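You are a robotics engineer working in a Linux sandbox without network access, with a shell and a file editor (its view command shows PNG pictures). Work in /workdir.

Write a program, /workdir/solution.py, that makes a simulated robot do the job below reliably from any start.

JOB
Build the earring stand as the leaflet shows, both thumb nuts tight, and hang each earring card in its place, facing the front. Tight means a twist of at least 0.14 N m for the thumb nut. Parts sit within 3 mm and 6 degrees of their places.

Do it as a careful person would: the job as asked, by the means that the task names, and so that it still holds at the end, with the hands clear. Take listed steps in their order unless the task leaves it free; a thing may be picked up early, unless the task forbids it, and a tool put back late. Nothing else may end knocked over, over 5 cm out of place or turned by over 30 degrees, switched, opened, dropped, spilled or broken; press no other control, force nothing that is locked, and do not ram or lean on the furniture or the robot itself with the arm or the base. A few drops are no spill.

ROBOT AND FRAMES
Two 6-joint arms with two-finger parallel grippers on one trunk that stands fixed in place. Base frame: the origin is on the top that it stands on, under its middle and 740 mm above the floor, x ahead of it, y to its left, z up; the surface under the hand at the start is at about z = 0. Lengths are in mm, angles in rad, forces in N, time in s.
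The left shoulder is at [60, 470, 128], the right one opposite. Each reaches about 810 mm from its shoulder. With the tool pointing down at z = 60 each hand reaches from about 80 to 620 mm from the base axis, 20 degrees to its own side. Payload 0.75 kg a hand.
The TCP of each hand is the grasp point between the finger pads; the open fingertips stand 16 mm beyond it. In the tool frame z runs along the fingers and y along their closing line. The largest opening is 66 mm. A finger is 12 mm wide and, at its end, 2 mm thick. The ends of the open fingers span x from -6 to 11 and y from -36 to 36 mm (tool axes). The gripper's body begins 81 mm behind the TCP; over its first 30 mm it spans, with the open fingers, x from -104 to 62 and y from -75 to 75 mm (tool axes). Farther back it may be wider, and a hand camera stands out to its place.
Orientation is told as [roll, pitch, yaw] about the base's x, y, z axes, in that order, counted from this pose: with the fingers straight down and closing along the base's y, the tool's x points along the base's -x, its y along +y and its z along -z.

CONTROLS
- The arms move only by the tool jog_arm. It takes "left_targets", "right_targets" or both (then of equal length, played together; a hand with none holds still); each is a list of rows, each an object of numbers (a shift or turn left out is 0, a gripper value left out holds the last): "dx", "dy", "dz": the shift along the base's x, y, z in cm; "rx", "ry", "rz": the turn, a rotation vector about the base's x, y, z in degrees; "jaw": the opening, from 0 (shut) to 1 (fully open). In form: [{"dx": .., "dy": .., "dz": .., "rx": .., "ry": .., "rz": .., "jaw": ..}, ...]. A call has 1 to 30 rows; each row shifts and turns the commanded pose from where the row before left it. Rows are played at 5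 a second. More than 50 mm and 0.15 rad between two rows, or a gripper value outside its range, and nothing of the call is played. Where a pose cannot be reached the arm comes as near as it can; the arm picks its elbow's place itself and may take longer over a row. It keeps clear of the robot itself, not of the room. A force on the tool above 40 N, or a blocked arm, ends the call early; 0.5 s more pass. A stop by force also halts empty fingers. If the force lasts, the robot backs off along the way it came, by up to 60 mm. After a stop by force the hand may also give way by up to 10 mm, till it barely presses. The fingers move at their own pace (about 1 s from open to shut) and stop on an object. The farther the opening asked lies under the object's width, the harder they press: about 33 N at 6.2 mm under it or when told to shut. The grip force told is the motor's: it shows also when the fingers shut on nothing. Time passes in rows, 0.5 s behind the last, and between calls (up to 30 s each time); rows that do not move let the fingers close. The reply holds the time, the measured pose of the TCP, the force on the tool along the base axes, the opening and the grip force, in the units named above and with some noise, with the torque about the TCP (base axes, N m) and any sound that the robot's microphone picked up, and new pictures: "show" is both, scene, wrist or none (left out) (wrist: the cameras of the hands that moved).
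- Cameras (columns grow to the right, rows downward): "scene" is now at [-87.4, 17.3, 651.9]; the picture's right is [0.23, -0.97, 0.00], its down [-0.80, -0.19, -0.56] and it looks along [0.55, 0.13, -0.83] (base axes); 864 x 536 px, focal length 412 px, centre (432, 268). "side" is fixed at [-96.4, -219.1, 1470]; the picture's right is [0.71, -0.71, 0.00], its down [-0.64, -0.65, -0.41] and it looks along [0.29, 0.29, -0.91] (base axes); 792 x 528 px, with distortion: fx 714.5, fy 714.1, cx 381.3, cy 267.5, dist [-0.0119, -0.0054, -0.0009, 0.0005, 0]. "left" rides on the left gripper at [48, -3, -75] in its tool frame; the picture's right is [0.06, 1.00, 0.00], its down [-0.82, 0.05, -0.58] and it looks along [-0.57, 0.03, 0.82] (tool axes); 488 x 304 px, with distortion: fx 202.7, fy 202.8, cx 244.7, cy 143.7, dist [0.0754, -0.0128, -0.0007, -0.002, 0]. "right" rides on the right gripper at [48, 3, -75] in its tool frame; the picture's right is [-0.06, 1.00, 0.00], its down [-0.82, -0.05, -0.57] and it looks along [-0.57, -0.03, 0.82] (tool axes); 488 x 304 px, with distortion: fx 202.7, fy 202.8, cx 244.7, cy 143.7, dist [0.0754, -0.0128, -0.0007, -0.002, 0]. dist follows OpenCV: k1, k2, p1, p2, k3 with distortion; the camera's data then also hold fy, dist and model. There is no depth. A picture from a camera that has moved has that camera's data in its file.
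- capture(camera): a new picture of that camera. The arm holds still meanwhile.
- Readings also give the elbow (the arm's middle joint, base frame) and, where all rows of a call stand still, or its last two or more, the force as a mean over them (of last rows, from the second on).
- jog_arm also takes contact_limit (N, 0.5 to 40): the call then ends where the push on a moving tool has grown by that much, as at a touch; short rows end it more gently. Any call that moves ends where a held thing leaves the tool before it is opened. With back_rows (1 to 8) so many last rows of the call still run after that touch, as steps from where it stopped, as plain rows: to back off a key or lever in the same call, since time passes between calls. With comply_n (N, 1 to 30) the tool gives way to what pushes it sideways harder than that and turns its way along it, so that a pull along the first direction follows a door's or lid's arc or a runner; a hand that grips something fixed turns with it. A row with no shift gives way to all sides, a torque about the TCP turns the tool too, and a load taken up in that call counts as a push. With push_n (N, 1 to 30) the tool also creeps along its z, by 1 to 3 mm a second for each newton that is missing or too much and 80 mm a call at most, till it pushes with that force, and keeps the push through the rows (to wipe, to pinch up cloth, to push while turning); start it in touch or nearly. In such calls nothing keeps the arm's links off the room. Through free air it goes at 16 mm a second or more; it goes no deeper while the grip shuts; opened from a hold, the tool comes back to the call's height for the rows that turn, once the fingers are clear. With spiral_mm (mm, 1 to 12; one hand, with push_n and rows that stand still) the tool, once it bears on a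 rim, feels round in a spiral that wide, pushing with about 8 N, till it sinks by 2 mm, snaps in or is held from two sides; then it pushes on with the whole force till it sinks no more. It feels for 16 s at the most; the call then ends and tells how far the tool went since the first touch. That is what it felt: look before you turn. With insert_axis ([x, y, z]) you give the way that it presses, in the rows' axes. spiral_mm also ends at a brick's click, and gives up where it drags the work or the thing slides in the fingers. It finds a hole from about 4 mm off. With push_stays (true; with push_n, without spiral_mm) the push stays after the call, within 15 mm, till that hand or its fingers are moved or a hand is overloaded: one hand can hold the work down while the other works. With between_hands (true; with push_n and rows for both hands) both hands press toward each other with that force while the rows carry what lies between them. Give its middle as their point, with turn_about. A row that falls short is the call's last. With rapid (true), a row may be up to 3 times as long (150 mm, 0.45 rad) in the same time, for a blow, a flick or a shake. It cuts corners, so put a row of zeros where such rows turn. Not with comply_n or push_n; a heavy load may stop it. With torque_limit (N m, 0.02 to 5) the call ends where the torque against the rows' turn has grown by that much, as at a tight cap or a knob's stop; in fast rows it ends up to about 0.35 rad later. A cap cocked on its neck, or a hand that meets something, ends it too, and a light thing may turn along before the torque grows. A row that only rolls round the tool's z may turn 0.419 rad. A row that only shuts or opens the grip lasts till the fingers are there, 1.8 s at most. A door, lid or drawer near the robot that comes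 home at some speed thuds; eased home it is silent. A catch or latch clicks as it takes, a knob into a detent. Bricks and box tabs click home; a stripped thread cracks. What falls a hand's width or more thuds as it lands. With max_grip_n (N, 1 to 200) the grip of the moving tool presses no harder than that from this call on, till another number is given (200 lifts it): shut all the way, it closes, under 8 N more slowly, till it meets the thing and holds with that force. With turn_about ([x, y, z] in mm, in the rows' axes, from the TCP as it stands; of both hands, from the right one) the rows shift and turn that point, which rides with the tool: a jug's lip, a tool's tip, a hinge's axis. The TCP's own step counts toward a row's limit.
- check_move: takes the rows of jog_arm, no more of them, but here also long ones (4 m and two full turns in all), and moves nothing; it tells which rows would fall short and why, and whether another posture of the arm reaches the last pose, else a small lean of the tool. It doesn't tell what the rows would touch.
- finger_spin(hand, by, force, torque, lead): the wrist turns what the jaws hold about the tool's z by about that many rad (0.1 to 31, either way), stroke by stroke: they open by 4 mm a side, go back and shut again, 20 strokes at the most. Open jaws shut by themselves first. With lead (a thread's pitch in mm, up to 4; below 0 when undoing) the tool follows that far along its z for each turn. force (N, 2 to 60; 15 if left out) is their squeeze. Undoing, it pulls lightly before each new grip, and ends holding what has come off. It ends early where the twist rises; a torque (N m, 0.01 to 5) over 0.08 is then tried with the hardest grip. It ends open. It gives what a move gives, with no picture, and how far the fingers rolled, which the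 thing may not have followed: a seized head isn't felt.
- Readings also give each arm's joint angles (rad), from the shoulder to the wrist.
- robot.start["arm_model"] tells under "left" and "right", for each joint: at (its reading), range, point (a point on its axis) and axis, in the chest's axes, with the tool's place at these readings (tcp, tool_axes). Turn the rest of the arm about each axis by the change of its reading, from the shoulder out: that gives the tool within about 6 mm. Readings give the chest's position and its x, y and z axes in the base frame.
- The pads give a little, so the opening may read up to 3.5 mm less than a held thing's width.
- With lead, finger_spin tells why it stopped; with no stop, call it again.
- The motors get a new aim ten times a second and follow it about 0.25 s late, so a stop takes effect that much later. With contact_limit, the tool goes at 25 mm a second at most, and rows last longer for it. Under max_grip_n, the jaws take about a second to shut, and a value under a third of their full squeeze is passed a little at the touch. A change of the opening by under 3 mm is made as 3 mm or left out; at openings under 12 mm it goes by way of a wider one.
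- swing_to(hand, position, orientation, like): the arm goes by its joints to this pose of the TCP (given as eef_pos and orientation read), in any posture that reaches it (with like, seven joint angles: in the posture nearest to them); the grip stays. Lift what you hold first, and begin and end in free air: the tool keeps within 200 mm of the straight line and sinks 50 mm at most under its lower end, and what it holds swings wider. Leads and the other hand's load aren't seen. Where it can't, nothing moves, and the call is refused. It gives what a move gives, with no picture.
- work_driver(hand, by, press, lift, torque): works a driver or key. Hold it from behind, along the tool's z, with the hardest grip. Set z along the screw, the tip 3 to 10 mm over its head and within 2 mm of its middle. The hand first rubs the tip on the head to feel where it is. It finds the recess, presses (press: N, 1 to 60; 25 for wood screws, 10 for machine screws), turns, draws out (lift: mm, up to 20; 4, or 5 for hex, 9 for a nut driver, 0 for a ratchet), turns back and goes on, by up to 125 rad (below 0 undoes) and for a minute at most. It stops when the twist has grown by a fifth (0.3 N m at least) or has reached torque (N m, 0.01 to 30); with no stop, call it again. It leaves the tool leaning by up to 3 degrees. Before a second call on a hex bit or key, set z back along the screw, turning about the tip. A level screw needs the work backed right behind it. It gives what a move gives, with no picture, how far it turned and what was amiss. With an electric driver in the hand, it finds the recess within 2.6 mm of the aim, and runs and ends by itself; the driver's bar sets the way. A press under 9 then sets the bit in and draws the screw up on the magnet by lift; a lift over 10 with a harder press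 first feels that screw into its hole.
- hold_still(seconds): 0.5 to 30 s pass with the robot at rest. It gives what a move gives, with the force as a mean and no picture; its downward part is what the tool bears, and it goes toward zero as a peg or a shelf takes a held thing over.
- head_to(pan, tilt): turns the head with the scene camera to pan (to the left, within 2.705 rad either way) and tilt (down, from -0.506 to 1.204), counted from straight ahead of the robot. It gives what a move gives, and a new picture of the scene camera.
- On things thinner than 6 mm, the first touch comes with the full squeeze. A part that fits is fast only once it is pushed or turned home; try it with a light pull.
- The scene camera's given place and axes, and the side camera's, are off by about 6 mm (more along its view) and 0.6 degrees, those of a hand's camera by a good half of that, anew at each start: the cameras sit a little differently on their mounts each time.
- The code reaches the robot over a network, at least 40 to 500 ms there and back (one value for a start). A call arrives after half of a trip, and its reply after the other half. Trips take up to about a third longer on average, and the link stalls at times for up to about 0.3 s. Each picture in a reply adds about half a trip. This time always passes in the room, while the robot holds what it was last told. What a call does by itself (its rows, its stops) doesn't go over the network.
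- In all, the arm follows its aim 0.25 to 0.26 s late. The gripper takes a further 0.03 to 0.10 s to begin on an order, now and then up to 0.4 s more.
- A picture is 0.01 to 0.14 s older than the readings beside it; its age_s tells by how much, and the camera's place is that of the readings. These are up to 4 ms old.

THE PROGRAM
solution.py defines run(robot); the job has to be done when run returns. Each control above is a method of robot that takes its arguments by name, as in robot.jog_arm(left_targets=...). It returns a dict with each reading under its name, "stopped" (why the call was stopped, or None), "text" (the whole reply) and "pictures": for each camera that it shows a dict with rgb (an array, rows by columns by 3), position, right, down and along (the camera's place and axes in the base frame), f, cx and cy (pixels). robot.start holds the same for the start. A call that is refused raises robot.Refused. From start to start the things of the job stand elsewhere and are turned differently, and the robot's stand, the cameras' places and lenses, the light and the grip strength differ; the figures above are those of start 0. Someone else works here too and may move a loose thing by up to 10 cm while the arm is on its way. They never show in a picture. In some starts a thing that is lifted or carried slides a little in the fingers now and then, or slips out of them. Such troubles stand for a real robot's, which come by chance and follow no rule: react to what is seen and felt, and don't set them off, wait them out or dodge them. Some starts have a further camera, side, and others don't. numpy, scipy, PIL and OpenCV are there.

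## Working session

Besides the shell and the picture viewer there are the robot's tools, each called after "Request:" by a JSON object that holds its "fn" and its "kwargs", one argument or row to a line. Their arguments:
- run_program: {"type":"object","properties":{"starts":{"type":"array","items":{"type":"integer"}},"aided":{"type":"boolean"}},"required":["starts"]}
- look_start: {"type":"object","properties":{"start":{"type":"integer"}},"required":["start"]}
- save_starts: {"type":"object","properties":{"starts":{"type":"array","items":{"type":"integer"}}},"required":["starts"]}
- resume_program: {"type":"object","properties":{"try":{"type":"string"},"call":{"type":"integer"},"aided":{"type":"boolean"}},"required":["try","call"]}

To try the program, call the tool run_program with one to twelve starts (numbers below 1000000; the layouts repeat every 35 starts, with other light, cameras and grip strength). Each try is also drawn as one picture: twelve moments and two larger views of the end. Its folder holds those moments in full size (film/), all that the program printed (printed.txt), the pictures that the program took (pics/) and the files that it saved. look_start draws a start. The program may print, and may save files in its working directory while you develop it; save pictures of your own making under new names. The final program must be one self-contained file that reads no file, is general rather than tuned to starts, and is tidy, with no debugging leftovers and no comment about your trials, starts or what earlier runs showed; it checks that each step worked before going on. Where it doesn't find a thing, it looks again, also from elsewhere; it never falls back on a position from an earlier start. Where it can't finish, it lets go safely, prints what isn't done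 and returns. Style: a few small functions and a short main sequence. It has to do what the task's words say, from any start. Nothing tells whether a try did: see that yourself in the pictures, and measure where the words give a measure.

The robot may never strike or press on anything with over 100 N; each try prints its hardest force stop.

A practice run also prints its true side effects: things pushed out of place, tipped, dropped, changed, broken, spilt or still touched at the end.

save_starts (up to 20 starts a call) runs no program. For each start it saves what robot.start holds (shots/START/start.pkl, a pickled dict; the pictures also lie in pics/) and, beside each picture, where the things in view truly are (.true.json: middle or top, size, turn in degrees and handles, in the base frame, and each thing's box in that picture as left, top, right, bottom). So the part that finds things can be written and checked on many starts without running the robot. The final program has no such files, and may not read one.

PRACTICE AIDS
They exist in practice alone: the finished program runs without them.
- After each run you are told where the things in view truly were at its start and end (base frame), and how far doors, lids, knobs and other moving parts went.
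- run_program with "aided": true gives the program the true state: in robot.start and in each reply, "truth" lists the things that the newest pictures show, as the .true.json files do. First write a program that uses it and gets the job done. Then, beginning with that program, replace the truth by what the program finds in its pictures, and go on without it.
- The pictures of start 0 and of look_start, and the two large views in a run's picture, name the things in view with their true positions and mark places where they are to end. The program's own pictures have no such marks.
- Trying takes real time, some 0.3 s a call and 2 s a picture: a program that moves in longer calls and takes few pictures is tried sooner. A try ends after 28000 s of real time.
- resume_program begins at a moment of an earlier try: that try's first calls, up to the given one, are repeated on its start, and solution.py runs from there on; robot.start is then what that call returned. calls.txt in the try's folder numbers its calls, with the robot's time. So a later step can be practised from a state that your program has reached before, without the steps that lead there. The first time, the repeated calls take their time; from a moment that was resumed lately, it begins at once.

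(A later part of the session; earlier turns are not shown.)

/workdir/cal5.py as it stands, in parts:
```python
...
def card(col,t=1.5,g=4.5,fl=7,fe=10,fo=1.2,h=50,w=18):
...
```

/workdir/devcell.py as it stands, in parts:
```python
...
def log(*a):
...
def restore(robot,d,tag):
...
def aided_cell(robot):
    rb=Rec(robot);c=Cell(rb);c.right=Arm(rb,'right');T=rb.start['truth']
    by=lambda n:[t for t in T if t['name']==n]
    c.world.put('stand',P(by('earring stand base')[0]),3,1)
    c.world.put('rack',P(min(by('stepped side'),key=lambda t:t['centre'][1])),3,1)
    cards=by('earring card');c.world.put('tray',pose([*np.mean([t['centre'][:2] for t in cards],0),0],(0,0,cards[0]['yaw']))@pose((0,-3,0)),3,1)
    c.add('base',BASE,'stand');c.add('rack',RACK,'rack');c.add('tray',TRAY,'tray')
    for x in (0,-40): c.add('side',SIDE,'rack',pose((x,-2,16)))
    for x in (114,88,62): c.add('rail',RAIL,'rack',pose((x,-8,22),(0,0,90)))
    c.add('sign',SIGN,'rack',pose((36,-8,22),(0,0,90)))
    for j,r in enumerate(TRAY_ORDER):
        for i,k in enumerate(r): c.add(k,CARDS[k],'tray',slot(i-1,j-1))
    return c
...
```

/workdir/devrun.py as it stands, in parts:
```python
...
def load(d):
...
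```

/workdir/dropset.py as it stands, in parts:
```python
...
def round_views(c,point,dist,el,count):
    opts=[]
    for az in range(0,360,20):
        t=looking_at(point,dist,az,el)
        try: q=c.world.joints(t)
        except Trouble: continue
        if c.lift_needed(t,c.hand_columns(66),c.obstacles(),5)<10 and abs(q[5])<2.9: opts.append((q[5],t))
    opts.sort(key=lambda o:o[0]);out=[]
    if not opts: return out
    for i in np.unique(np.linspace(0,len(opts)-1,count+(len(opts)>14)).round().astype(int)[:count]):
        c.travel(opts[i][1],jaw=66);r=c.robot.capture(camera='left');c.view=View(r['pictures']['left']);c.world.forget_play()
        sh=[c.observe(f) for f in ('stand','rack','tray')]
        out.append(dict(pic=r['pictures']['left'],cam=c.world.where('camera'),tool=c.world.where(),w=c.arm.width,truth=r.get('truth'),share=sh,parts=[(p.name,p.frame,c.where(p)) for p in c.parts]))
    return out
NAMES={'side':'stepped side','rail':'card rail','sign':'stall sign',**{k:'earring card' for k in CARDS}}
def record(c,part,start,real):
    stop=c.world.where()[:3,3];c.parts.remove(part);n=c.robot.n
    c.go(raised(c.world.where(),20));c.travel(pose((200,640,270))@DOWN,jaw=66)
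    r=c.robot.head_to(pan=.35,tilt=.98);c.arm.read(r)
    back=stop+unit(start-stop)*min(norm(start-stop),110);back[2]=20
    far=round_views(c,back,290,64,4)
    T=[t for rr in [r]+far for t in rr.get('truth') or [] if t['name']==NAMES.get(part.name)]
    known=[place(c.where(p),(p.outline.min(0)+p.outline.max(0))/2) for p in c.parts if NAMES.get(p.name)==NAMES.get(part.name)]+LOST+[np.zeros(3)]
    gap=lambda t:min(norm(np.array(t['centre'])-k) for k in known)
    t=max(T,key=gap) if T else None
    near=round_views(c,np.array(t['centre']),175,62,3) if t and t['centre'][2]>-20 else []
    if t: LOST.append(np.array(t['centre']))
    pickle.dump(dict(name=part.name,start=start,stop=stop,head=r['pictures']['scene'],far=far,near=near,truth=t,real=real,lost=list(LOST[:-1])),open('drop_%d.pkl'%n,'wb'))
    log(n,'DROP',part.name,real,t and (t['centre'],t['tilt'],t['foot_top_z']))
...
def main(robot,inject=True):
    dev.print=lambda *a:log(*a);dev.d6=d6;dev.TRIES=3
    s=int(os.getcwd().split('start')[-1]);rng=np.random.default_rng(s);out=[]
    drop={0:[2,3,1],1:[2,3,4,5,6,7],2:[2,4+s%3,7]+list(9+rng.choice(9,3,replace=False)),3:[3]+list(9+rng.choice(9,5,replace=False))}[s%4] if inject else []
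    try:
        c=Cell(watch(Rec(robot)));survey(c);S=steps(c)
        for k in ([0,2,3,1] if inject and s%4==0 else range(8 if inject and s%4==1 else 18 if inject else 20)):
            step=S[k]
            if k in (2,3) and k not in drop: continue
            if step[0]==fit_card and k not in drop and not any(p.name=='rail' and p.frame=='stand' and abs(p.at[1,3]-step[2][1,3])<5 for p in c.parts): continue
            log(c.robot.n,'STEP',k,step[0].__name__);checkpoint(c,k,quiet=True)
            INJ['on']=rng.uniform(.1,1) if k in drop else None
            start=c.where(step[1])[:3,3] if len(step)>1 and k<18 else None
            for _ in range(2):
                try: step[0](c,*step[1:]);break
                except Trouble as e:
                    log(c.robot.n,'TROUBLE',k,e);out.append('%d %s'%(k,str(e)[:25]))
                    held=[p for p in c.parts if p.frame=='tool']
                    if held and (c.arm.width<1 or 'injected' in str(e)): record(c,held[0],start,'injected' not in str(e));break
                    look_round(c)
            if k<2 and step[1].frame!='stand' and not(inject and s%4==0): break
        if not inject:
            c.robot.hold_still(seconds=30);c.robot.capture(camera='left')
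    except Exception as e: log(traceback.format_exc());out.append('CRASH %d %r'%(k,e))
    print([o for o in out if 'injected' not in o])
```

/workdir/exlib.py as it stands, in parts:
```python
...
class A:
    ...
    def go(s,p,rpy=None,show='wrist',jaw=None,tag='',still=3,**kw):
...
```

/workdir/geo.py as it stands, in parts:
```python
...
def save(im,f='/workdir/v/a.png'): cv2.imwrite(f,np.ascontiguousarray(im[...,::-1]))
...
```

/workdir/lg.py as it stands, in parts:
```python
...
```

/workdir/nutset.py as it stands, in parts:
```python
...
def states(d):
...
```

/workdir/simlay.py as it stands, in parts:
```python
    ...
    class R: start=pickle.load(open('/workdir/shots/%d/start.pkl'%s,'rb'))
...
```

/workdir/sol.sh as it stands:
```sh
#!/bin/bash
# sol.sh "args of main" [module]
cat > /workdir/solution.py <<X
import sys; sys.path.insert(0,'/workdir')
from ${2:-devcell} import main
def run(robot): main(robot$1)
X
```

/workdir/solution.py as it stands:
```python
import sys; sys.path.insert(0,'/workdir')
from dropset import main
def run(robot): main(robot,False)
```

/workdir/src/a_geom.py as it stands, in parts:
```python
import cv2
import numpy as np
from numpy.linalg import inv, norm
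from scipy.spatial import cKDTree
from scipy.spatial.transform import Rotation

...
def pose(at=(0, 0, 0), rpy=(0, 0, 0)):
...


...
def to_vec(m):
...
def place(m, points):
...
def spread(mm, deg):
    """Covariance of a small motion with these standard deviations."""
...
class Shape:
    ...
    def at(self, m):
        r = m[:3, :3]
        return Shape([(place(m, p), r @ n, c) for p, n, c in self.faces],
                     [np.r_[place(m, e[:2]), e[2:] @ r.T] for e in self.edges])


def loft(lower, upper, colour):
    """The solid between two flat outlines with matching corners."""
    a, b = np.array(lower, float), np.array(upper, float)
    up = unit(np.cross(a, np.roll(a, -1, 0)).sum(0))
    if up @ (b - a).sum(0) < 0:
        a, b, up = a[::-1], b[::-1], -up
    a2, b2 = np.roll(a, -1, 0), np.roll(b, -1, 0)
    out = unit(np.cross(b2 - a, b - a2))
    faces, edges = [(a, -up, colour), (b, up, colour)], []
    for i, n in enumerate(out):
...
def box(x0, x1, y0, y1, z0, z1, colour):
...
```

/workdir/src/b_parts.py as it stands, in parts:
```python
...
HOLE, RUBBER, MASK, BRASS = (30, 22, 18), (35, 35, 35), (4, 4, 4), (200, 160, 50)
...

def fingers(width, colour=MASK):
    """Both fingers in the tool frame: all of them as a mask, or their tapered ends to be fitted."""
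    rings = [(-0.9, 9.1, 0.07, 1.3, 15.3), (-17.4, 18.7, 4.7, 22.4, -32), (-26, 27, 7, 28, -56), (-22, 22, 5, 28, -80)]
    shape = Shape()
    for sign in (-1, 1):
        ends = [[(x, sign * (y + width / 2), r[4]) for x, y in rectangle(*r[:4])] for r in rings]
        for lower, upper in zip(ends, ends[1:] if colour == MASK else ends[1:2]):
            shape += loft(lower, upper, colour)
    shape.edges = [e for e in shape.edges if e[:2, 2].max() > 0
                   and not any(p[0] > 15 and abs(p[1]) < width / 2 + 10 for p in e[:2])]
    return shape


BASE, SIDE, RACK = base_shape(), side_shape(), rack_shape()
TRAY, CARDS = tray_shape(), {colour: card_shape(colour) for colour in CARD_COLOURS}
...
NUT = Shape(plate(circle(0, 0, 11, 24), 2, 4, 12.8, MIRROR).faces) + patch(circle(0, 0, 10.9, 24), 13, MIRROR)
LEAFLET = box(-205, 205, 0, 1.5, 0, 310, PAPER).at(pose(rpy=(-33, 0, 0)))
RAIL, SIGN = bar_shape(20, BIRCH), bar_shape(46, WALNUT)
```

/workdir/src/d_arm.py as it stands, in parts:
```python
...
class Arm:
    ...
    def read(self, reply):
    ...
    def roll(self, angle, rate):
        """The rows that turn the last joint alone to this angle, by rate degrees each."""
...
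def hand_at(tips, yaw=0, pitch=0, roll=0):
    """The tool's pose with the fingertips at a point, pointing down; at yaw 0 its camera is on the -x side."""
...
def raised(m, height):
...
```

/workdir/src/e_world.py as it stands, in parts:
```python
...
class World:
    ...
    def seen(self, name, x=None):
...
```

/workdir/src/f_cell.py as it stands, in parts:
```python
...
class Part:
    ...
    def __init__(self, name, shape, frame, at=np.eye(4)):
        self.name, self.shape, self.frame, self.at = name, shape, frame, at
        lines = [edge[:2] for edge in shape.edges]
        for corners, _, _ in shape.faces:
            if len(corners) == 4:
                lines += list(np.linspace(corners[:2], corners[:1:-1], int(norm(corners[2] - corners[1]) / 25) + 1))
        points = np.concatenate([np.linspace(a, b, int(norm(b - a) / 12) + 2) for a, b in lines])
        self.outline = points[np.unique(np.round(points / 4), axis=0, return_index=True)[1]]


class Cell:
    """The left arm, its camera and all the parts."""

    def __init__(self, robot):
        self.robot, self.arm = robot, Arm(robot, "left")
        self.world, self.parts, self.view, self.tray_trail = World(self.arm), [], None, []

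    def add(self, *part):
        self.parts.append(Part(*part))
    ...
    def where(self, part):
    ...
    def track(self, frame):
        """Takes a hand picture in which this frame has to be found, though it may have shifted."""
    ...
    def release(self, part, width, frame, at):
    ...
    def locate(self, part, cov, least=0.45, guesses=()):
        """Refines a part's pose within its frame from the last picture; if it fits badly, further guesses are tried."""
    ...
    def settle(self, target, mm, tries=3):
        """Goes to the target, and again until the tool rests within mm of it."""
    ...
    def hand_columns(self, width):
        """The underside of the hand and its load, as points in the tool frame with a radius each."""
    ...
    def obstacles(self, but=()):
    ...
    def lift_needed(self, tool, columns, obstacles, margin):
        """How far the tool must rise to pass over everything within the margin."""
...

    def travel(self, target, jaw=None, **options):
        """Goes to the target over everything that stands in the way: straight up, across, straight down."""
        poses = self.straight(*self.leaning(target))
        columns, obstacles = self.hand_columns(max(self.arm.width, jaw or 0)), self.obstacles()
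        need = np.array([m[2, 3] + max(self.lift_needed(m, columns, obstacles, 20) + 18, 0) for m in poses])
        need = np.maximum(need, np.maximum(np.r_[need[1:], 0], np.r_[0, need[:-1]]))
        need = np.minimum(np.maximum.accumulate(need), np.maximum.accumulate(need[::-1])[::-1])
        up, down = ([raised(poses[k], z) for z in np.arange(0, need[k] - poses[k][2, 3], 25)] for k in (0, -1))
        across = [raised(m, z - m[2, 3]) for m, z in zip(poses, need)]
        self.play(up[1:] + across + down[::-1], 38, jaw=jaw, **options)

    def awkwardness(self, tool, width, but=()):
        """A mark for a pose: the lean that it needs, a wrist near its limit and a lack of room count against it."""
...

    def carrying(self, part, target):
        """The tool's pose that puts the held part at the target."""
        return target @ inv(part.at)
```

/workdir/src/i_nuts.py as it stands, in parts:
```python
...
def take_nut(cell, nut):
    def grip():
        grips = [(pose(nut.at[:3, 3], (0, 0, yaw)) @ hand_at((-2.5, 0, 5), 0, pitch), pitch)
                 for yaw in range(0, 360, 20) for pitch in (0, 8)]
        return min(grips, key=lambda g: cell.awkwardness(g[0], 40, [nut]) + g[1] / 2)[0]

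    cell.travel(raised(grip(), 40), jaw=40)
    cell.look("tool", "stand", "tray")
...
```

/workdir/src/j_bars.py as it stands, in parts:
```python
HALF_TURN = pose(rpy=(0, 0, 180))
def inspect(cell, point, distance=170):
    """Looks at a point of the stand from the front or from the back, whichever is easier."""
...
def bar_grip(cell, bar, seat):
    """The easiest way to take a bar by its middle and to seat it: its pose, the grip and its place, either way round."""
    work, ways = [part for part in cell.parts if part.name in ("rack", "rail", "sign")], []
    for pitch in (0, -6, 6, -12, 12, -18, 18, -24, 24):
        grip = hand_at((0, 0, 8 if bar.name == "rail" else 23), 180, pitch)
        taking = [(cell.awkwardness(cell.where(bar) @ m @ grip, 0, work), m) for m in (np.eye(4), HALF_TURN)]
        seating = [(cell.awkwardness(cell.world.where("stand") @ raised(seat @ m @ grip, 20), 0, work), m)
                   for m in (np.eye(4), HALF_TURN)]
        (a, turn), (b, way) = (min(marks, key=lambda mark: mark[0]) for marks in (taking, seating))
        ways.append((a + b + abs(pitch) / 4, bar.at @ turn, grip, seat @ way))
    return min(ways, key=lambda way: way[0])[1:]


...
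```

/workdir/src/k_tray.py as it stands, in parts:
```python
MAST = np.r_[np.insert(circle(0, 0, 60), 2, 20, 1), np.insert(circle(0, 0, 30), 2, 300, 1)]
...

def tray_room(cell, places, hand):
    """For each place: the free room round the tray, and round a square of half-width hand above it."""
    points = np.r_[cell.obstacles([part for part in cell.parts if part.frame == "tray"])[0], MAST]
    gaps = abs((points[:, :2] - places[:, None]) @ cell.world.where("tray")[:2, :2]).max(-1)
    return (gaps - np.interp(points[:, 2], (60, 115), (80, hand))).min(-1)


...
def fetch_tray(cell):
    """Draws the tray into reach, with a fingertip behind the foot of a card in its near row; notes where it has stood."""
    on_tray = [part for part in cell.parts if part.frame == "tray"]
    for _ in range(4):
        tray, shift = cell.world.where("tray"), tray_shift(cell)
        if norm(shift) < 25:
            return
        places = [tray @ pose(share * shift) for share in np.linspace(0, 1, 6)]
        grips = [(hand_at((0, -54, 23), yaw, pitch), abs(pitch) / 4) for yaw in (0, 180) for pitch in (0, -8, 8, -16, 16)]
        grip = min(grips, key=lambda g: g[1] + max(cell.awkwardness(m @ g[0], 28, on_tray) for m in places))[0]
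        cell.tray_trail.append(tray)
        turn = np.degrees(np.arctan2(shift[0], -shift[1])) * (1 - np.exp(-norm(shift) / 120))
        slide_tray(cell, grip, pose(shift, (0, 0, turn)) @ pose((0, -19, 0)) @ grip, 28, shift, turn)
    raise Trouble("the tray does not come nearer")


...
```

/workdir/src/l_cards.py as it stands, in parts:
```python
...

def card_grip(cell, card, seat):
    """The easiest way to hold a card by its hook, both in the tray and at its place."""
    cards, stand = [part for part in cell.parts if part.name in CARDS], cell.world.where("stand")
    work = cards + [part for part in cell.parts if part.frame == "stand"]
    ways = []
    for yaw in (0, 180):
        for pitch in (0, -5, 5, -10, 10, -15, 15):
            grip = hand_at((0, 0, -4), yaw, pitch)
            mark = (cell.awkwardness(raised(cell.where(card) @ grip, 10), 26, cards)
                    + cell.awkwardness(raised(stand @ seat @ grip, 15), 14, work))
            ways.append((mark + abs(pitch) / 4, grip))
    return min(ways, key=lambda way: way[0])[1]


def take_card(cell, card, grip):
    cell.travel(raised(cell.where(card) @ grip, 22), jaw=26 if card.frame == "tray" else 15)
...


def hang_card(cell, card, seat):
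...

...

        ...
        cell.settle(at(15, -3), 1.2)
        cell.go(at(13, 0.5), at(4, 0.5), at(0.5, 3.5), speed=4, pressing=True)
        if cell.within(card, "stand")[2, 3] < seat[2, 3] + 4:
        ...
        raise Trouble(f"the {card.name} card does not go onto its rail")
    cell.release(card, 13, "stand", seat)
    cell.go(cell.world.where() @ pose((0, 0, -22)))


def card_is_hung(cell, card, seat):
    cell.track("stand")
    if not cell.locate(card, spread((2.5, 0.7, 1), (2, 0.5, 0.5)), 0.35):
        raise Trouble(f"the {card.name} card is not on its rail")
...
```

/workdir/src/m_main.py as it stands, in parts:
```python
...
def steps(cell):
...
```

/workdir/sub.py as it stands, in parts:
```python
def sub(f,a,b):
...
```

View /workdir/v/a.png

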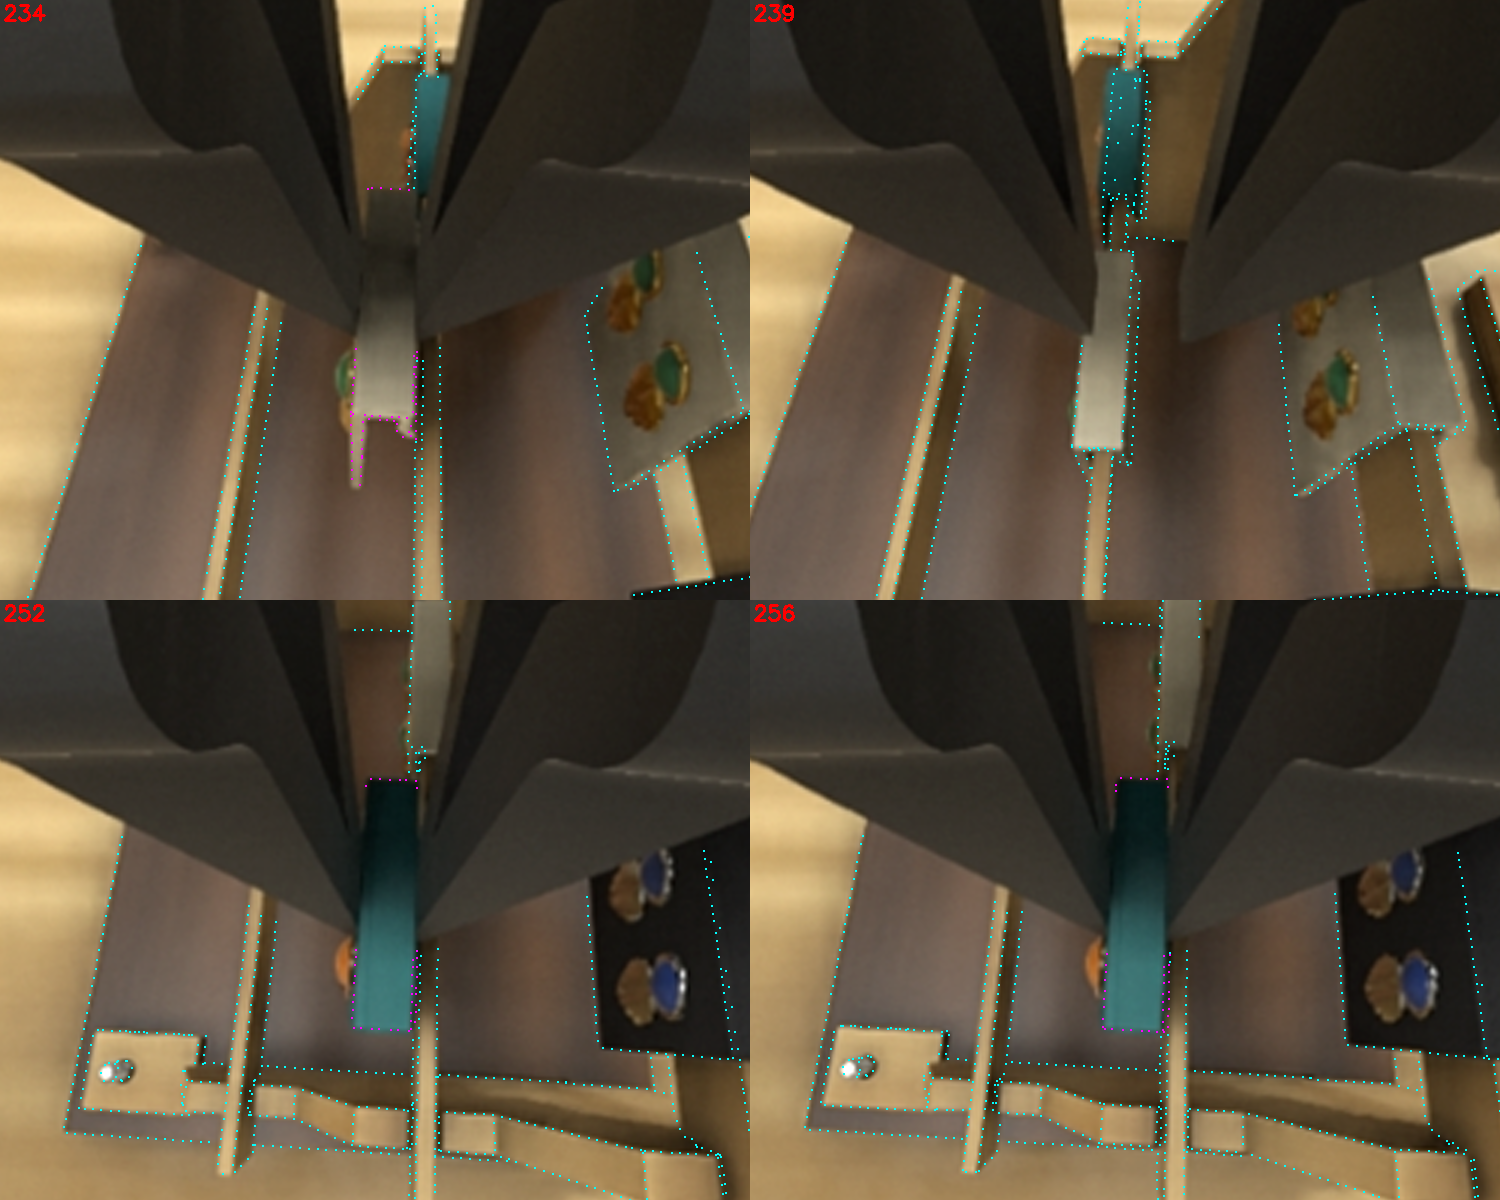

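```bash
cd /workdir; cat > t30.py <<'E'
from nutset import *
for d in sorted(glob.glob('runs/031_*')+glob.glob('runs/032_*')):
    S=states(d);lines=open(d+'/log.txt').readlines();out=[];k=0;seen=set()
    for i,l in enumerate(lines):
        if ' STEP ' in l: k=int(l.split()[2])
        if re.search('locate (teal|cream|pink|black) tool',l) and 12<=k<=14 and k not in seen:
            seen.add(k);n=int(l.split()[0]);_,cam,t,w,parts=S[n];st=[m for a,f,m in parts if a=='base'][0]
            z=(inv(st)@t)[:3,2];x=(inv(st)@t)[:3,0]
            nx=[j for j in lines[i:i+8] if re.search(r'rows [4-7] ',j)]
            err=re.search(r'err \[(.*?)\]',nx[0])[1].split()[2] if nx else '?'
            out.append('%d: lean %3.0f cam%+d err %s'%(k,np.degrees(np.arcsin(-z[0]))*np.sign(x[0]),np.sign(x[0]),err))
    if out: print(d[5:],' | '.join(out))
E
python3 t30.py
```

```text
031_start1 12: lean  10 cam-1 err 1.2 | 13: lean  -0 cam-1 err 1.6 | 14: lean  -0 cam-1 err 0.8
031_start10 12: lean  -0 cam-1 err 1.3 | 13: lean  -0 cam-1 err 1. | 14: lean  -1 cam-1 err 0.7
031_start11 12: lean   0 cam-1 err 1.4 | 13: lean  -0 cam-1 err -0.1 | 14: lean  -0 cam-1 err -0.2
031_start14 12: lean  -0 cam-1 err -0.2 | 13: lean  -0 cam-1 err 0.5 | 14: lean  -1 cam-1 err 0.
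031_start15 12: lean  -0 cam-1 err 1.3 | 13: lean  -0 cam-1 err 0.5 | 14: lean  -0 cam-1 err 0.
031_start2 12: lean  -0 cam-1 err 0.5 | 13: lean  -0 cam-1 err 1.1 | 14: lean  -0 cam-1 err 0.1
031_start3 12: lean  -1 cam-1 err 0.2 | 13: lean  -2 cam-1 err 0.5 | 14: lean  -1 cam-1 err 1.5
031_start5 12: lean  -5 cam+1 err 1.8 | 13: lean  -0 cam-1 err -0.1 | 14: lean   0 cam-1 err 1.2
031_start7 12: lean  -1 cam-1 err 1. | 13: lean   0 cam-1 err -0.3 | 14: lean  -0 cam-1 err -1.3
031_start8 12: lean   4 cam-1 err 1.1 | 13: lean  -0 cam-1 err 0.5 | 14: lean   0 cam-1 err 0.6
031_start9 12: lean  15 cam-1 err 0.2 | 13: lean  -0 cam-1 err -0.3 | 14: lean  -5 cam+1 err 1.
032_start11 12: lean -15 cam+1 err 3.7 | 13: lean   1 cam+1 err -0.3 | 14: lean -14 cam+1 err 7.3
032_start3 12: lean  14 cam-1 err 3.3 | 13: lean  -0 cam-1 err 2.8 | 14: lean   5 cam-1 err 1.1
032_start5 12: lean -15 cam+1 err 3.3 | 13: lean  -0 cam+1 err 1.6 | 14: lean -15 cam+1 err 6.
032_start6 12: lean -16 cam+1 err 4.7 | 13: lean   6 cam-1 err 3. | 14: lean  16 cam-1 err 6.3
032_start7 12: lean -15 cam+1 err 2.6 | 13: lean  -0 cam-1 err -0.2 | 14: lean  15 cam-1 err 4.
032_start8 12: lean -15 cam+1 err 5.6 | 13: lean   1 cam-1 err -0.4 | 14: lean -15 cam+1 err 3.6
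032_start9 12: lean  15 cam-1 err 4.4 | 13: lean  -5 cam-1 err 1.9
```

```bash
cd /workdir; grep "STEP 1[89]" runs/031_start3/log.txt; cat > exp_tilt.py <<'E'
from devcell import *
def report(c,tag):
    r=c.robot.capture(camera='left');T=r['truth']
    log(c.robot.n,'TILT',tag,'t%.0f'%c.arm.reply['time'],[b for a,b in sorted((t['centre'][2],t['tilt']) for t in T if t['name'] in('card rail','stall sign'))],
      [[t['tilt'] for t in sorted(T,key=lambda t:-t['centre'][1]) if t['name']=='earring card' and abs(t['centre'][2]-61-28*row)<5] for row in range(3)])
def main(robot):
    dev.print=lambda *a:log(*a);dev.d6=d6
    c=restore(robot,'031_start3',18);S=lambda:c.world.where('stand')
    inspect(c,(0,14,100),200);report(c,'start')
    for row in (0,1):
        y,z=NOTCHES[row];z+=TOP+6
        for col in range(3):
            at=lambda dy,dz:S()@hand_at((52*(col-1),y+dy,z+dz),180)
            c.travel(at(-10,15),jaw=0);c.track('stand')
            c.settle(at(-11,-4),1.2);c.go(at(0,-4),speed=3,pressing=True);report(c,'pushing %d %d'%(row,col))
            c.go(at(-11,-4),speed=3);c.go(at(-11,15));report(c,'pushed')
    inspect(c,(0,14,100),200);report(c,'end')
    for k in range(3): c.robot.hold_still(seconds=30);report(c,'wait')
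E
./sol.sh "" exp_tilt
```

```text
566 STEP 18 return_tray
574 STEP 19 inspect
```

Request:
{"fn": "resume_program", "kwargs": {
  "try": "031_start3",
  "call": 566,
  "aided": true
}}

```text
start 3: the program ran to its end; ended at 1202 s after 61 calls; force stops 0; side effects: none; picture: runs/033_start3/film.png
truly, at the start (base frame, mm): earring stand base middle [398.0, 206.0, 18.0], turned -92.0 degrees; stepped side middle [365.0, 517.0, 84.0], turned -93.0 degrees; stepped side middle [364.0, 477.0, 84.0], turned -93.0 degrees; card rail middle [350.0, 364.0, 32.0], turned -3.0 degrees; card rail middle [352.0, 390.0, 32.0], turned -3.0 degrees; card rail middle [353.0, 416.0, 32.0], turned -3.0 degrees; stall sign middle [354.0, 442.0, 45.0], turned -3.0 degrees; earring card middle [410.0, -17.0, 31.0], turned -82.0 degrees; earring card middle [347.0, 31.0, 31.0], turned -82.0 degrees; earring card middle [473.0, -65.0, 31.0], turned -82.0 degrees; earring card middle [362.0, -80.0, 31.0], turned -82.0 degrees; earring card middle [402.0, 39.0, 31.0], turned -82.0 degrees; earring card middle [465.0, -10.0, 31.0], turned -82.0 degrees; earring card middle [417.0, -72.0, 31.0], turned -82.0 degrees; earring card middle [354.0, -24.0, 31.0], turned -82.0 degrees; earring card middle [458.0, 46.0, 31.0], turned -82.0 degrees
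truly, at the end (base frame, mm): earring stand base middle [392.0, 205.0, 18.0], turned -92.0 degrees; stepped side middle [397.0, 290.0, 84.0], turned -92.0 degrees; stepped side middle [390.0, 120.0, 84.0], turned -92.0 degrees; card rail middle [367.0, 205.0, 74.0], turned -92.0 degrees; card rail middle [405.0, 205.0, 102.0], turned -92.0 degrees; card rail middle [443.0, 204.0, 130.0], turned -92.0 degrees; stall sign middle [471.0, 203.0, 171.0], turned -92.0 degrees; earring card middle [369.0, 257.0, 61.0], turned -92.0 degrees; earring card middle [445.0, 256.0, 117.0], turned -92.0 degrees; earring card middle [365.0, 152.0, 61.0], turned -92.0 degrees; earring card middle [407.0, 257.0, 89.0], turned -92.0 degrees; earring card middle [405.0, 204.0, 89.0], turned -92.0 degrees; earring card middle [403.0, 153.0, 89.0], turned -92.0 degrees; earring card middle [442.0, 151.0, 117.0], turned -92.0 degrees; earring card middle [443.0, 204.0, 117.0], turned -92.0 degrees; earring card middle [367.0, 206.0, 61.0], turned -92.0 degrees
```

```bash
cd /workdir; grep "TILT\|TRUE" runs/033_start3/log.txt; python3 lg.py 033:3 570 584
```

```text
569 TILT start t1042 [7, 7, 7, 7] [[7, 7, 7], [7, 7, 7], [7, 7, 7]]
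575 TILT pushing 0 0 t1053 [9, 7, 7, 7] [[9, 8, 5], [7, 7, 7], [7, 7, 7]]
578 TILT pushed t1056 [0, 7, 7, 7] [[0, 0, 3], [7, 7, 7], [7, 7, 7]]
583 TILT pushing 0 1 t1062 [9, 7, 7, 7] [[8, 10, 5], [7, 7, 7], [7, 7, 7]]
586 TILT pushed t1066 [0, 7, 7, 7] [[0, 0, 4], [7, 7, 7], [7, 7, 7]]
591 TILT pushing 0 2 t1071 [9, 7, 7, 7] [[8, 8, 9], [7, 7, 7], [7, 7, 7]]
594 TILT pushed t1075 [0, 7, 7, 7] [[0, 0, 0], [7, 7, 7], [7, 7, 7]]
599 TILT pushing 1 0 t1081 [0, 9, 7, 7] [[0, 0, 0], [9, 6, 6], [7, 7, 7]]
602 TILT pushed t1085 [0, 0, 7, 7] [[1, 1, 0], [0, 2, 2], [7, 7, 7]]
607 TILT pushing 1 1 t1091 [0, 9, 7, 7] [[1, 1, 0], [8, 12, 6], [7, 7, 7]]
610 TILT pushed t1094 [0, 0, 7, 7] [[1, 1, 0], [0, 0, 2], [7, 7, 7]]
615 TILT pushing 1 2 t1100 [0, 9, 7, 7] [[1, 1, 0], [8, 8, 9], [7, 7, 7]]
618 TILT pushed t1104 [0, 0, 7, 7] [[1, 1, 0], [0, 0, 0], [7, 7, 7]]
621 TILT end t1109 [0, 0, 7, 7] [[1, 1, 0], [0, 0, 0], [7, 7, 7]]
623 TILT wait t1109 [0, 0, 7, 7] [[1, 1, 0], [0, 0, 0], [7, 7, 7]]
625 TILT wait t1109 [0, 0, 7, 7] [[1, 1, 0], [0, 0, 0], [7, 7, 7]]
627 TILT wait t1109 [0, 0, 7, 7] [[1, 1, 0], [0, 0, 0], [7, 7, 7]]
570 t1048 r12 [356 263 112] err [-0.7 -1.3 0.2] [0.1 0 0] F [0.1 0.1 1.3] w 0.0 
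571 ob stand 0.61 [-2.3 -3.2 -0.1] [-0.5 -0.1 0.2] 
572 t1050 r3 [358 260 94] err [0.7 -1.2 -0.5] [-0.1 0.2 0.2] F [-0.5 -0.4 0.3] w 0.0 
573 t1051 r1 [357 262 95] err [-0.1 0.4 0.1] [-0.1 -0.2 -0.4] F [2.1 -1.2 0.1] w 0.0 
574 t1053 r6 [365 260 95] err [-3.8 -0.6 0.4] [0 0.4 -0.3] F [-5.6 3.7 2.3] w 0.0 
575 TILT pushing 0 0 t1053 [9 7 7 7] [[9 8 5] [7 7 7] [7 7 7]] 
576 t1055 r6 [358 260 94] err [0.1 -1 -0.4] [-0.1 0.2 0] F [2.0 -1.2 0.0] w 0.0 
577 t1056 r3 [357 261 114] err [-0.5 -0.6 0.5] [0 0 -0.1] F [-0.1 0.9 -1.4] w 0.0 
578 TILT pushed t1056 [0 7 7 7] [[0 0 3] [7 7 7] [7 7 7]] 
579 t1058 r4 [357 208 114] err [-0.1 -0.7 0.5] [0.1 0.1 -0.1] F [-1.6 0.9 -0.3] w 0.0 
580 ob stand 0.72 [0.5 -0.5 0.5] [0 -0.1 0.3] 
581 t1060 r3 [356 209 94] err [0 -0.7 -0.7] [0 -0.1 -0.2] F [0.4 -0.1 1.0] w 0.0 
582 t1062 r6 [362 208 94] err [-4.4 -1 -0.2] [0.3 0.5 -0.5] F [-5.9 2.2 2.0] w 0.0 
583 TILT pushing 0 1 t1062 [9 7 7 7] [[8 10 5] [7 7 7] [7 7 7]] 
584 t1064 r6 [355 209 94] err [-0.3 -0.4 -0.3] [-0.1 0.2 0] F [3.2 -1.6 -0.3] w 0.0 
```

```bash
cd /workdir; cp -r src src_032
grep -n "outline\|obstacles\|hand_columns\|lift_needed\|awkwardness" src/*.py | grep -v "^src/[ab]_"
```

```text
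src/f_cell.py:13:        self.outline = points[np.unique(np.round(points / 4), axis=0, return_index=True)[1]]
src/f_cell.py:150:    def hand_columns(self, width):
src/f_cell.py:156:        load = [np.c_[place(p.at, p.outline), np.zeros(len(p.outline))] for p in self.parts if p.frame == "tool"]
src/f_cell.py:159:    def obstacles(self, but=()):
src/f_cell.py:160:        points = np.concatenate([place(self.where(p), p.outline) for p in self.parts if p.frame != "tool" and p not in but])
src/f_cell.py:163:    def lift_needed(self, tool, columns, obstacles, margin):
src/f_cell.py:165:        points, tree = obstacles
src/f_cell.py:173:        columns, obstacles = self.hand_columns(max(self.arm.width, jaw or 0)), self.obstacles()
src/f_cell.py:174:        need = np.array([m[2, 3] + max(self.lift_needed(m, columns, obstacles, 20) + 18, 0) for m in poses])
src/f_cell.py:181:    def awkwardness(self, tool, width, but=()):
src/f_cell.py:187:        columns, obstacles = self.hand_columns(width), self.obstacles(but)
src/f_cell.py:188:        cramped = sum(self.lift_needed(leant, columns, obstacles, margin) > 0 for margin in (-4, 0, 3, 6, 10, 15))
src/i_nuts.py:21:        return min(grips, key=lambda g: cell.awkwardness(g[0], 40, [nut]) + g[1] / 2)[0]
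src/j_bars.py:8:    cell.travel(min(zip(views, [0, 1, 1, 2, 4] * 2), key=lambda view: cell.awkwardness(view[0], 66) + view[1])[0], jaw=66)
src/j_bars.py:17:        taking = [(cell.awkwardness(cell.where(bar) @ m @ grip, 0, work), m) for m in (np.eye(4), HALF_TURN)]
src/j_bars.py:18:        seating = [(cell.awkwardness(cell.world.where("stand") @ raised(seat @ m @ grip, 20), 0, work), m)
src/j_bars.py:35:    cell.settle(at(0, bar.outline[:, 2].max() / 2 + 7), 1.3)
src/k_tray.py:7:    points = np.r_[cell.obstacles([part for part in cell.parts if part.frame == "tray"])[0], MAST]
src/k_tray.py:40:    cell.travel(min(views, key=lambda view: cell.awkwardness(view, 66)), jaw=66)
src/k_tray.py:53:        grip = min(grips, key=lambda g: g[1] + max(cell.awkwardness(m @ g[0], 28, on_tray) for m in places))[0]
src/l_cards.py:17:            mark = (cell.awkwardness(raised(cell.where(card) @ grip, 10), 26, cards)
src/l_cards.py:18:                    + cell.awkwardness(raised(stand @ seat @ grip, 15), 14, work))
```

```bash
cd /workdir; python3 - <<'E'
from sub import sub
import re
sub('a_geom.py','''import cv2
import numpy as np
from numpy.linalg import inv, norm
from scipy.spatial import cKDTree
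''','''from functools import cached_property, lru_cache

import cv2
import numpy as np
from numpy.linalg import inv, norm
''')
sub('a_geom.py','''                     [np.r_[place(m, e[:2]), e[2:] @ r.T] for e in self.edges])
''','''                     [np.r_[place(m, e[:2]), e[2:] @ r.T] for e in self.edges])

    @cached_property
    def points(self):
        """Points on the surface, about 4 mm apart."""
        lines = []
        for p, _, _ in self.faces:
            lines += list(np.linspace(p[:2], p[:1:-1], int(norm(p[2] - p[1]) / 4) + 2) if len(p) == 4
                          else zip(p, np.roll(p, -1, 0)))
        points = np.concatenate([np.linspace(a, b, int(norm(b - a) / 4) + 2) for a, b in lines])
        return points[np.unique(np.round(points / 1.5), axis=0, return_index=True)[1]]
''')
sub('b_parts.py','''def fingers(width''','''@lru_cache(64)
def fingers(width''')
sub('b_parts.py','''BASE, SIDE, RACK =''','''PALM = (box(-40, 40, -75, 75, -90, -81, MASK) + box(-104, -40, -38, 38, -90, -81, MASK)
        + box(30, 66, -24, 24, -70, -60, MASK))
BASE, SIDE, RACK =''')
s=open('src/f_cell.py').read()
a=s.index('        lines = [edge[:2]');b=s.index('class Cell:')
s=s[:a]+'''

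class Relief:
    """The height of (shape, pose) pairs as seen from above, on a grid."""

    CORNER, STEP, SIZE = np.array([-100, -400]), 2, np.array([430, 630])

    def __init__(self, bodies):
        height = np.zeros(self.SIZE, np.float32)
        for shape, m in bodies:
            for corners, normal, _ in shape.faces:
                corners, n = place(m, corners), m[:3, :3] @ normal
                grid = (corners[:, :2] - self.CORNER) / self.STEP
                (i0, j0), (i1, j1) = np.clip([grid.min(0), grid.max(0) + 2], 0, self.SIZE).astype(int)
                if n[2] > 0.03 and i1 > i0 and j1 > j0:
                    inside = np.zeros((i1 - i0, j1 - j0), np.uint8)
                    cv2.fillPoly(inside, [np.rint((grid - (i0, j0))[:, ::-1] * 16).astype(np.int32)], 1, shift=4)
                    i, j = np.ogrid[i0:i1, j0:j1]
                    z = corners[0, 2] - ((i - grid[0, 0]) * n[0] + (j - grid[0, 1]) * n[1]) * self.STEP / n[2]
                    np.maximum(height[i, j], np.minimum(z, corners[:, 2].max()) * inside, out=height[i0:i1, j0:j1])
        self.maps = {0: height}

    def under(self, points, margin=0):
        """The greatest height within the margin of each point."""
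        if margin not in self.maps:
            disc = cv2.getStructuringElement(cv2.MORPH_ELLIPSE, (margin // self.STEP * 2 + 1,) * 2)
            self.maps[margin] = cv2.dilate(self.maps[0], disc)
        grid = np.clip(np.rint((points[..., :2] - self.CORNER) / self.STEP), 0, self.SIZE - 1).astype(int)
        return self.maps[margin][grid[..., 0], grid[..., 1]]

    def lift(self, points, margin=0):
        """How far the points must rise to be above everything within the margin."""
        return (self.under(points, margin) - points[..., 2]).max(-1)


'''+s[b:]
a=s.index('    def hand_columns');b=s.index('    def travel')
s=s[:a]+'''    def relief(self, but=()):
        return Relief([(p.shape, self.where(p)) for p in self.parts if p.frame != "tool" and p not in but])

'''+s[b:]
s=s.replace('''        columns, obstacles = self.hand_columns(max(self.arm.width, jaw or 0)), self.obstacles()
        need = np.array([m[2, 3] + max(self.lift_needed(m, columns, obstacles, 20) + 18, 0) for m in poses])
''','''        load = [place(part.at, part.shape.points) for part in self.parts if part.frame == "tool"]
        hand, relief = np.concatenate([fingers(max(self.arm.width, jaw or 0)).points, PALM.points, *load]), self.relief()
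        need = np.array([m[2, 3] + max(relief.lift(place(m, hand), 26) + 18, 0) for m in poses])
''')
s=s.replace('def awkwardness(self, tool, width, but=()):','def awkwardness(self, tool, width, relief):')
s=s.replace('''        columns, obstacles = self.hand_columns(width), self.obstacles(but)
        cramped = sum(self.lift_needed(leant, columns, obstacles, margin) > 0 for margin in (-4, 0, 3, 6, 10, 15))
''','''        cramped = sum(weight * (relief.lift(points, margin) + margin / 2 > 0)
                      for points in (place(leant, fingers(width).points), place(leant, PALM.points))
                      for margin, weight in ((0, 4), (2, 2), (4, 1), (8, 1), (12, 1), (18, 1)))
''')
open('src/f_cell.py','w').write(s)
sub('i_nuts.py','''        return min(grips, key=lambda g: cell.awkwardness(g[0], 40, [nut]) + g[1] / 2)[0]
''','''        relief = cell.relief([nut])
        return min(grips, key=lambda g: cell.awkwardness(g[0], 40, relief) + g[1] / 2)[0]
''')
sub('j_bars.py','''    cell.travel(min(zip(views, [0, 1, 1, 2, 4] * 2), key=lambda view: cell.awkwardness(view[0], 66) + view[1])[0], jaw=66)
''','''    cell.travel(cell.easiest(views, 66, [0, 1, 1, 2, 4] * 2), jaw=66)
''')
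sub('f_cell.py','''    def carrying(''','''    def easiest(self, tools, width, marks=0, but=()):
        relief = self.relief(but)
        return tools[np.argmin(np.array([self.awkwardness(tool, width, relief) for tool in tools]) + marks)]

    def carrying(''')
sub('i_nuts.py','''        grips = [(pose(nut.at[:3, 3], (0, 0, yaw)) @ hand_at((-2.5, 0, 5), 0, pitch), pitch)
                 for yaw in range(0, 360, 20) for pitch in (0, 8)]
        relief = cell.relief([nut])
        return min(grips, key=lambda g: cell.awkwardness(g[0], 40, relief) + g[1] / 2)[0]
''','''        grips = [pose(nut.at[:3, 3], (0, 0, yaw)) @ hand_at((-2.5, 0, 5), 0, pitch)
                 for yaw in range(0, 360, 20) for pitch in (0, 8)]
        return cell.easiest(grips, 40, [0, 4] * 18, [nut])
''')
sub('j_bars.py','''    work, ways = [part for part in cell.parts if part.name in ("rack", "rail", "sign")], []''','''    relief, ways = cell.relief([part for part in cell.parts if part.name in ("rack", "rail", "sign")]), []''')
sub('j_bars.py','''m @ grip, 0, work), m) for m in (np.eye(4), HALF_TURN)]
        seating''','''m @ grip, 0, relief), m) for m in (np.eye(4), HALF_TURN)]
        seating''')
sub('j_bars.py','20), 0, work), m)','20), 0, relief), m)')
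sub('j_bars.py','bar.outline[:, 2]','bar.shape.points[:, 2]')
sub('k_tray.py','''def tray_room(cell, places, hand):
    """For each place: the free room round the tray, and round a square of half-width hand above it."""
    points = np.r_[cell.obstacles([part for part in cell.parts if part.frame == "tray"])[0], MAST]
''','''def tray_room(cell, places, hand):
    """For each place: the free room round the tray, and round a square of half-width hand above it."""
    points = np.concatenate([MAST, *[place(cell.where(p), p.shape.points[::9]) for p in cell.parts if p.frame != "tray"]])
''')
sub('k_tray.py','cell.travel(min(views, key=lambda view: cell.awkwardness(view, 66)), jaw=66)','cell.travel(cell.easiest(views, 66), jaw=66)')
sub('k_tray.py','''    on_tray = [part for part in cell.parts if part.frame == "tray"]
''','''    relief = cell.relief([part for part in cell.parts if part.frame == "tray"])
''')
sub('k_tray.py','28, on_tray)','28, relief)')
s=open('src/l_cards.py').read()
a=s.index('def card_grip');b=s.index('def take_card')
s=s[:a]+'''def card_grip(cell, card, seat):
    """The easiest way to hold a card by its hook, both where it is and at its place."""
    relief, ways = cell.relief([part for part in cell.parts if part.name in CARDS]), []
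    for yaw in (0, 180):
        for pitch in (0, -4, 4, -8, 8, -12, 12, -16, 16):
            grip = hand_at((0, 0, -4), yaw, pitch)
            mark = (cell.awkwardness(raised(cell.where(card) @ grip, 5), 26, relief)
                    + cell.awkwardness(cell.world.where("stand") @ seat @ grip, 14, relief))
            ways.append((mark + abs(pitch) / 4, grip))
    return min(ways, key=lambda way: way[0])[1]


'''+s[b:]
s=s.replace("at(13, 0.5), at(4, 0.5), at(0.5, 3.5), speed=4","at(13, 0.5), at(1, 0.5), speed=4")
s=s.replace('''    cell.release(card, 13, "stand", seat)
    cell.go(cell.world.where() @ pose((0, 0, -22)))
''','''    hold = inv(card.at)
    cell.release(card, 13, "stand", seat)
    set_card_back(cell, seat, hold)


def set_card_back(cell, seat, hold):
    """Pushes a card's hook back against the rail with the front finger; else its weight would tip the rail forward."""
    def at(back, lean):
        return cell.world.where("stand") @ seat @ pose((0, back, -4), (lean * (seat[1, 3] > 40), 0, 0)) @ pose((0, 0, 4)) @ hold

    cell.go(at(0, 17), at(6.5, 17), speed=4, pressing=True)
    cell.go(at(0, 17), at(0, 12) @ pose((0, 0, -24)), speed=8)
''')
s=s.replace('''    if not cell.locate(card, spread((2.5, 0.7, 1), (2, 0.5, 0.5)), 0.35):''','''    if not cell.locate(card, spread((2.5, 0.7, 1), (4, 0.5, 0.5)), 0.35):''')
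open('src/l_cards.py','w').write(s)
s=open('dropset.py').read()
s=s.replace("c.lift_needed(t,c.hand_columns(66),c.obstacles(),5)<10","R.lift(place(t,np.r_[fingers(66).points,PALM.points]),10)<-5").replace("    opts=[]\n","    opts=[];R=c.relief()\n")
s=s.replace("(p.outline.min(0)+p.outline.max(0))/2","(p.shape.points.min(0)+p.shape.points.max(0))/2")
s=s.replace("            if k in (2,3) and k not in drop: continue\n","            if k in (2,3) and k not in drop: c.parts.remove(step[1]);continue\n")
open('dropset.py','w').write(s)
E
cat simlay.py; python3 - <<'E'
from devcell import *
import time
n,c=pickle.load(open('runs/031_start3/cp_14.pkl','rb'))
for p in c.parts: p.shape={'base':BASE,'rack':RACK,'tray':TRAY,'side':SIDE,'rail':RAIL,'sign':SIGN,'nut':NUT,'leaflet':LEAFLET,**CARDS}[p.name]
t=time.time();R=c.relief();print(time.time()-t,len(PALM.points),len(fingers(20).points),len(SIDE.points))
save(cv2.applyColorMap(np.clip(R.maps[0][::-1,::-1]*1.3,0,255).astype(np.uint8),cv2.COLORMAP_TURBO).repeat(2,0).repeat(2,1)[...,::-1])
for st in steps(c)[14:18]:
    t=time.time();g=card_grip(c,st[1],st[2]);print(np.degrees(to_vec(g@inv(hand_at((0,0,-4))))[3:]).round(),time.time()-t)
E
```

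```text
from dev import *
LY=pickle.load(open('/workdir/layouts.pkl','rb'))
def mk(s,stage=0):
    class R: start=pickle.load(open('/workdir/shots/%d/start.pkl'%s,'rb'))
    c=Cell(R);list_parts(c);l=LY[s]
    for k in ('stand','rack','tray'): c.world.put(k,l[k],1,1)
    c.add('leaflet',LEAFLET,'table',l['leaflet'])
    for m in l['nuts']: c.add('nut',NUT,'table',m)
    by=lambda n:[p for p in c.parts if p.name==n]
    if stage>=1:
        for p,x in zip(by('side'),(-85,85)): p.frame,p.at='stand',pose((x,0,TOP))
    if stage>=2:
        for p,x in zip(by('nut'),(-85,85)): p.frame,p.at='stand',pose((x,STUD_Y,24))
    if stage>=3:
        for p,(y,z) in zip(by('rail')+by('sign'),NOTCHES): p.frame,p.at='stand',pose((0,y,TOP+z-14))
    return c,by
def room(c,m,w,but=()):
    cols,ob=c.hand_columns(w),c.obstacles(but)
    return max([k for k in range(-6,41,2) if c.lift_needed(m,cols,ob,k)<=0],default=-9)
0.011181116104125977 3212 1891 725
[0. 0. 0.] 0.08672857284545898
[0. 0. 0.] 0.07367777824401855
[0. 0. 0.] 0.07097625732421875
[ 0. -4.  0.] 0.12938952445983887
```

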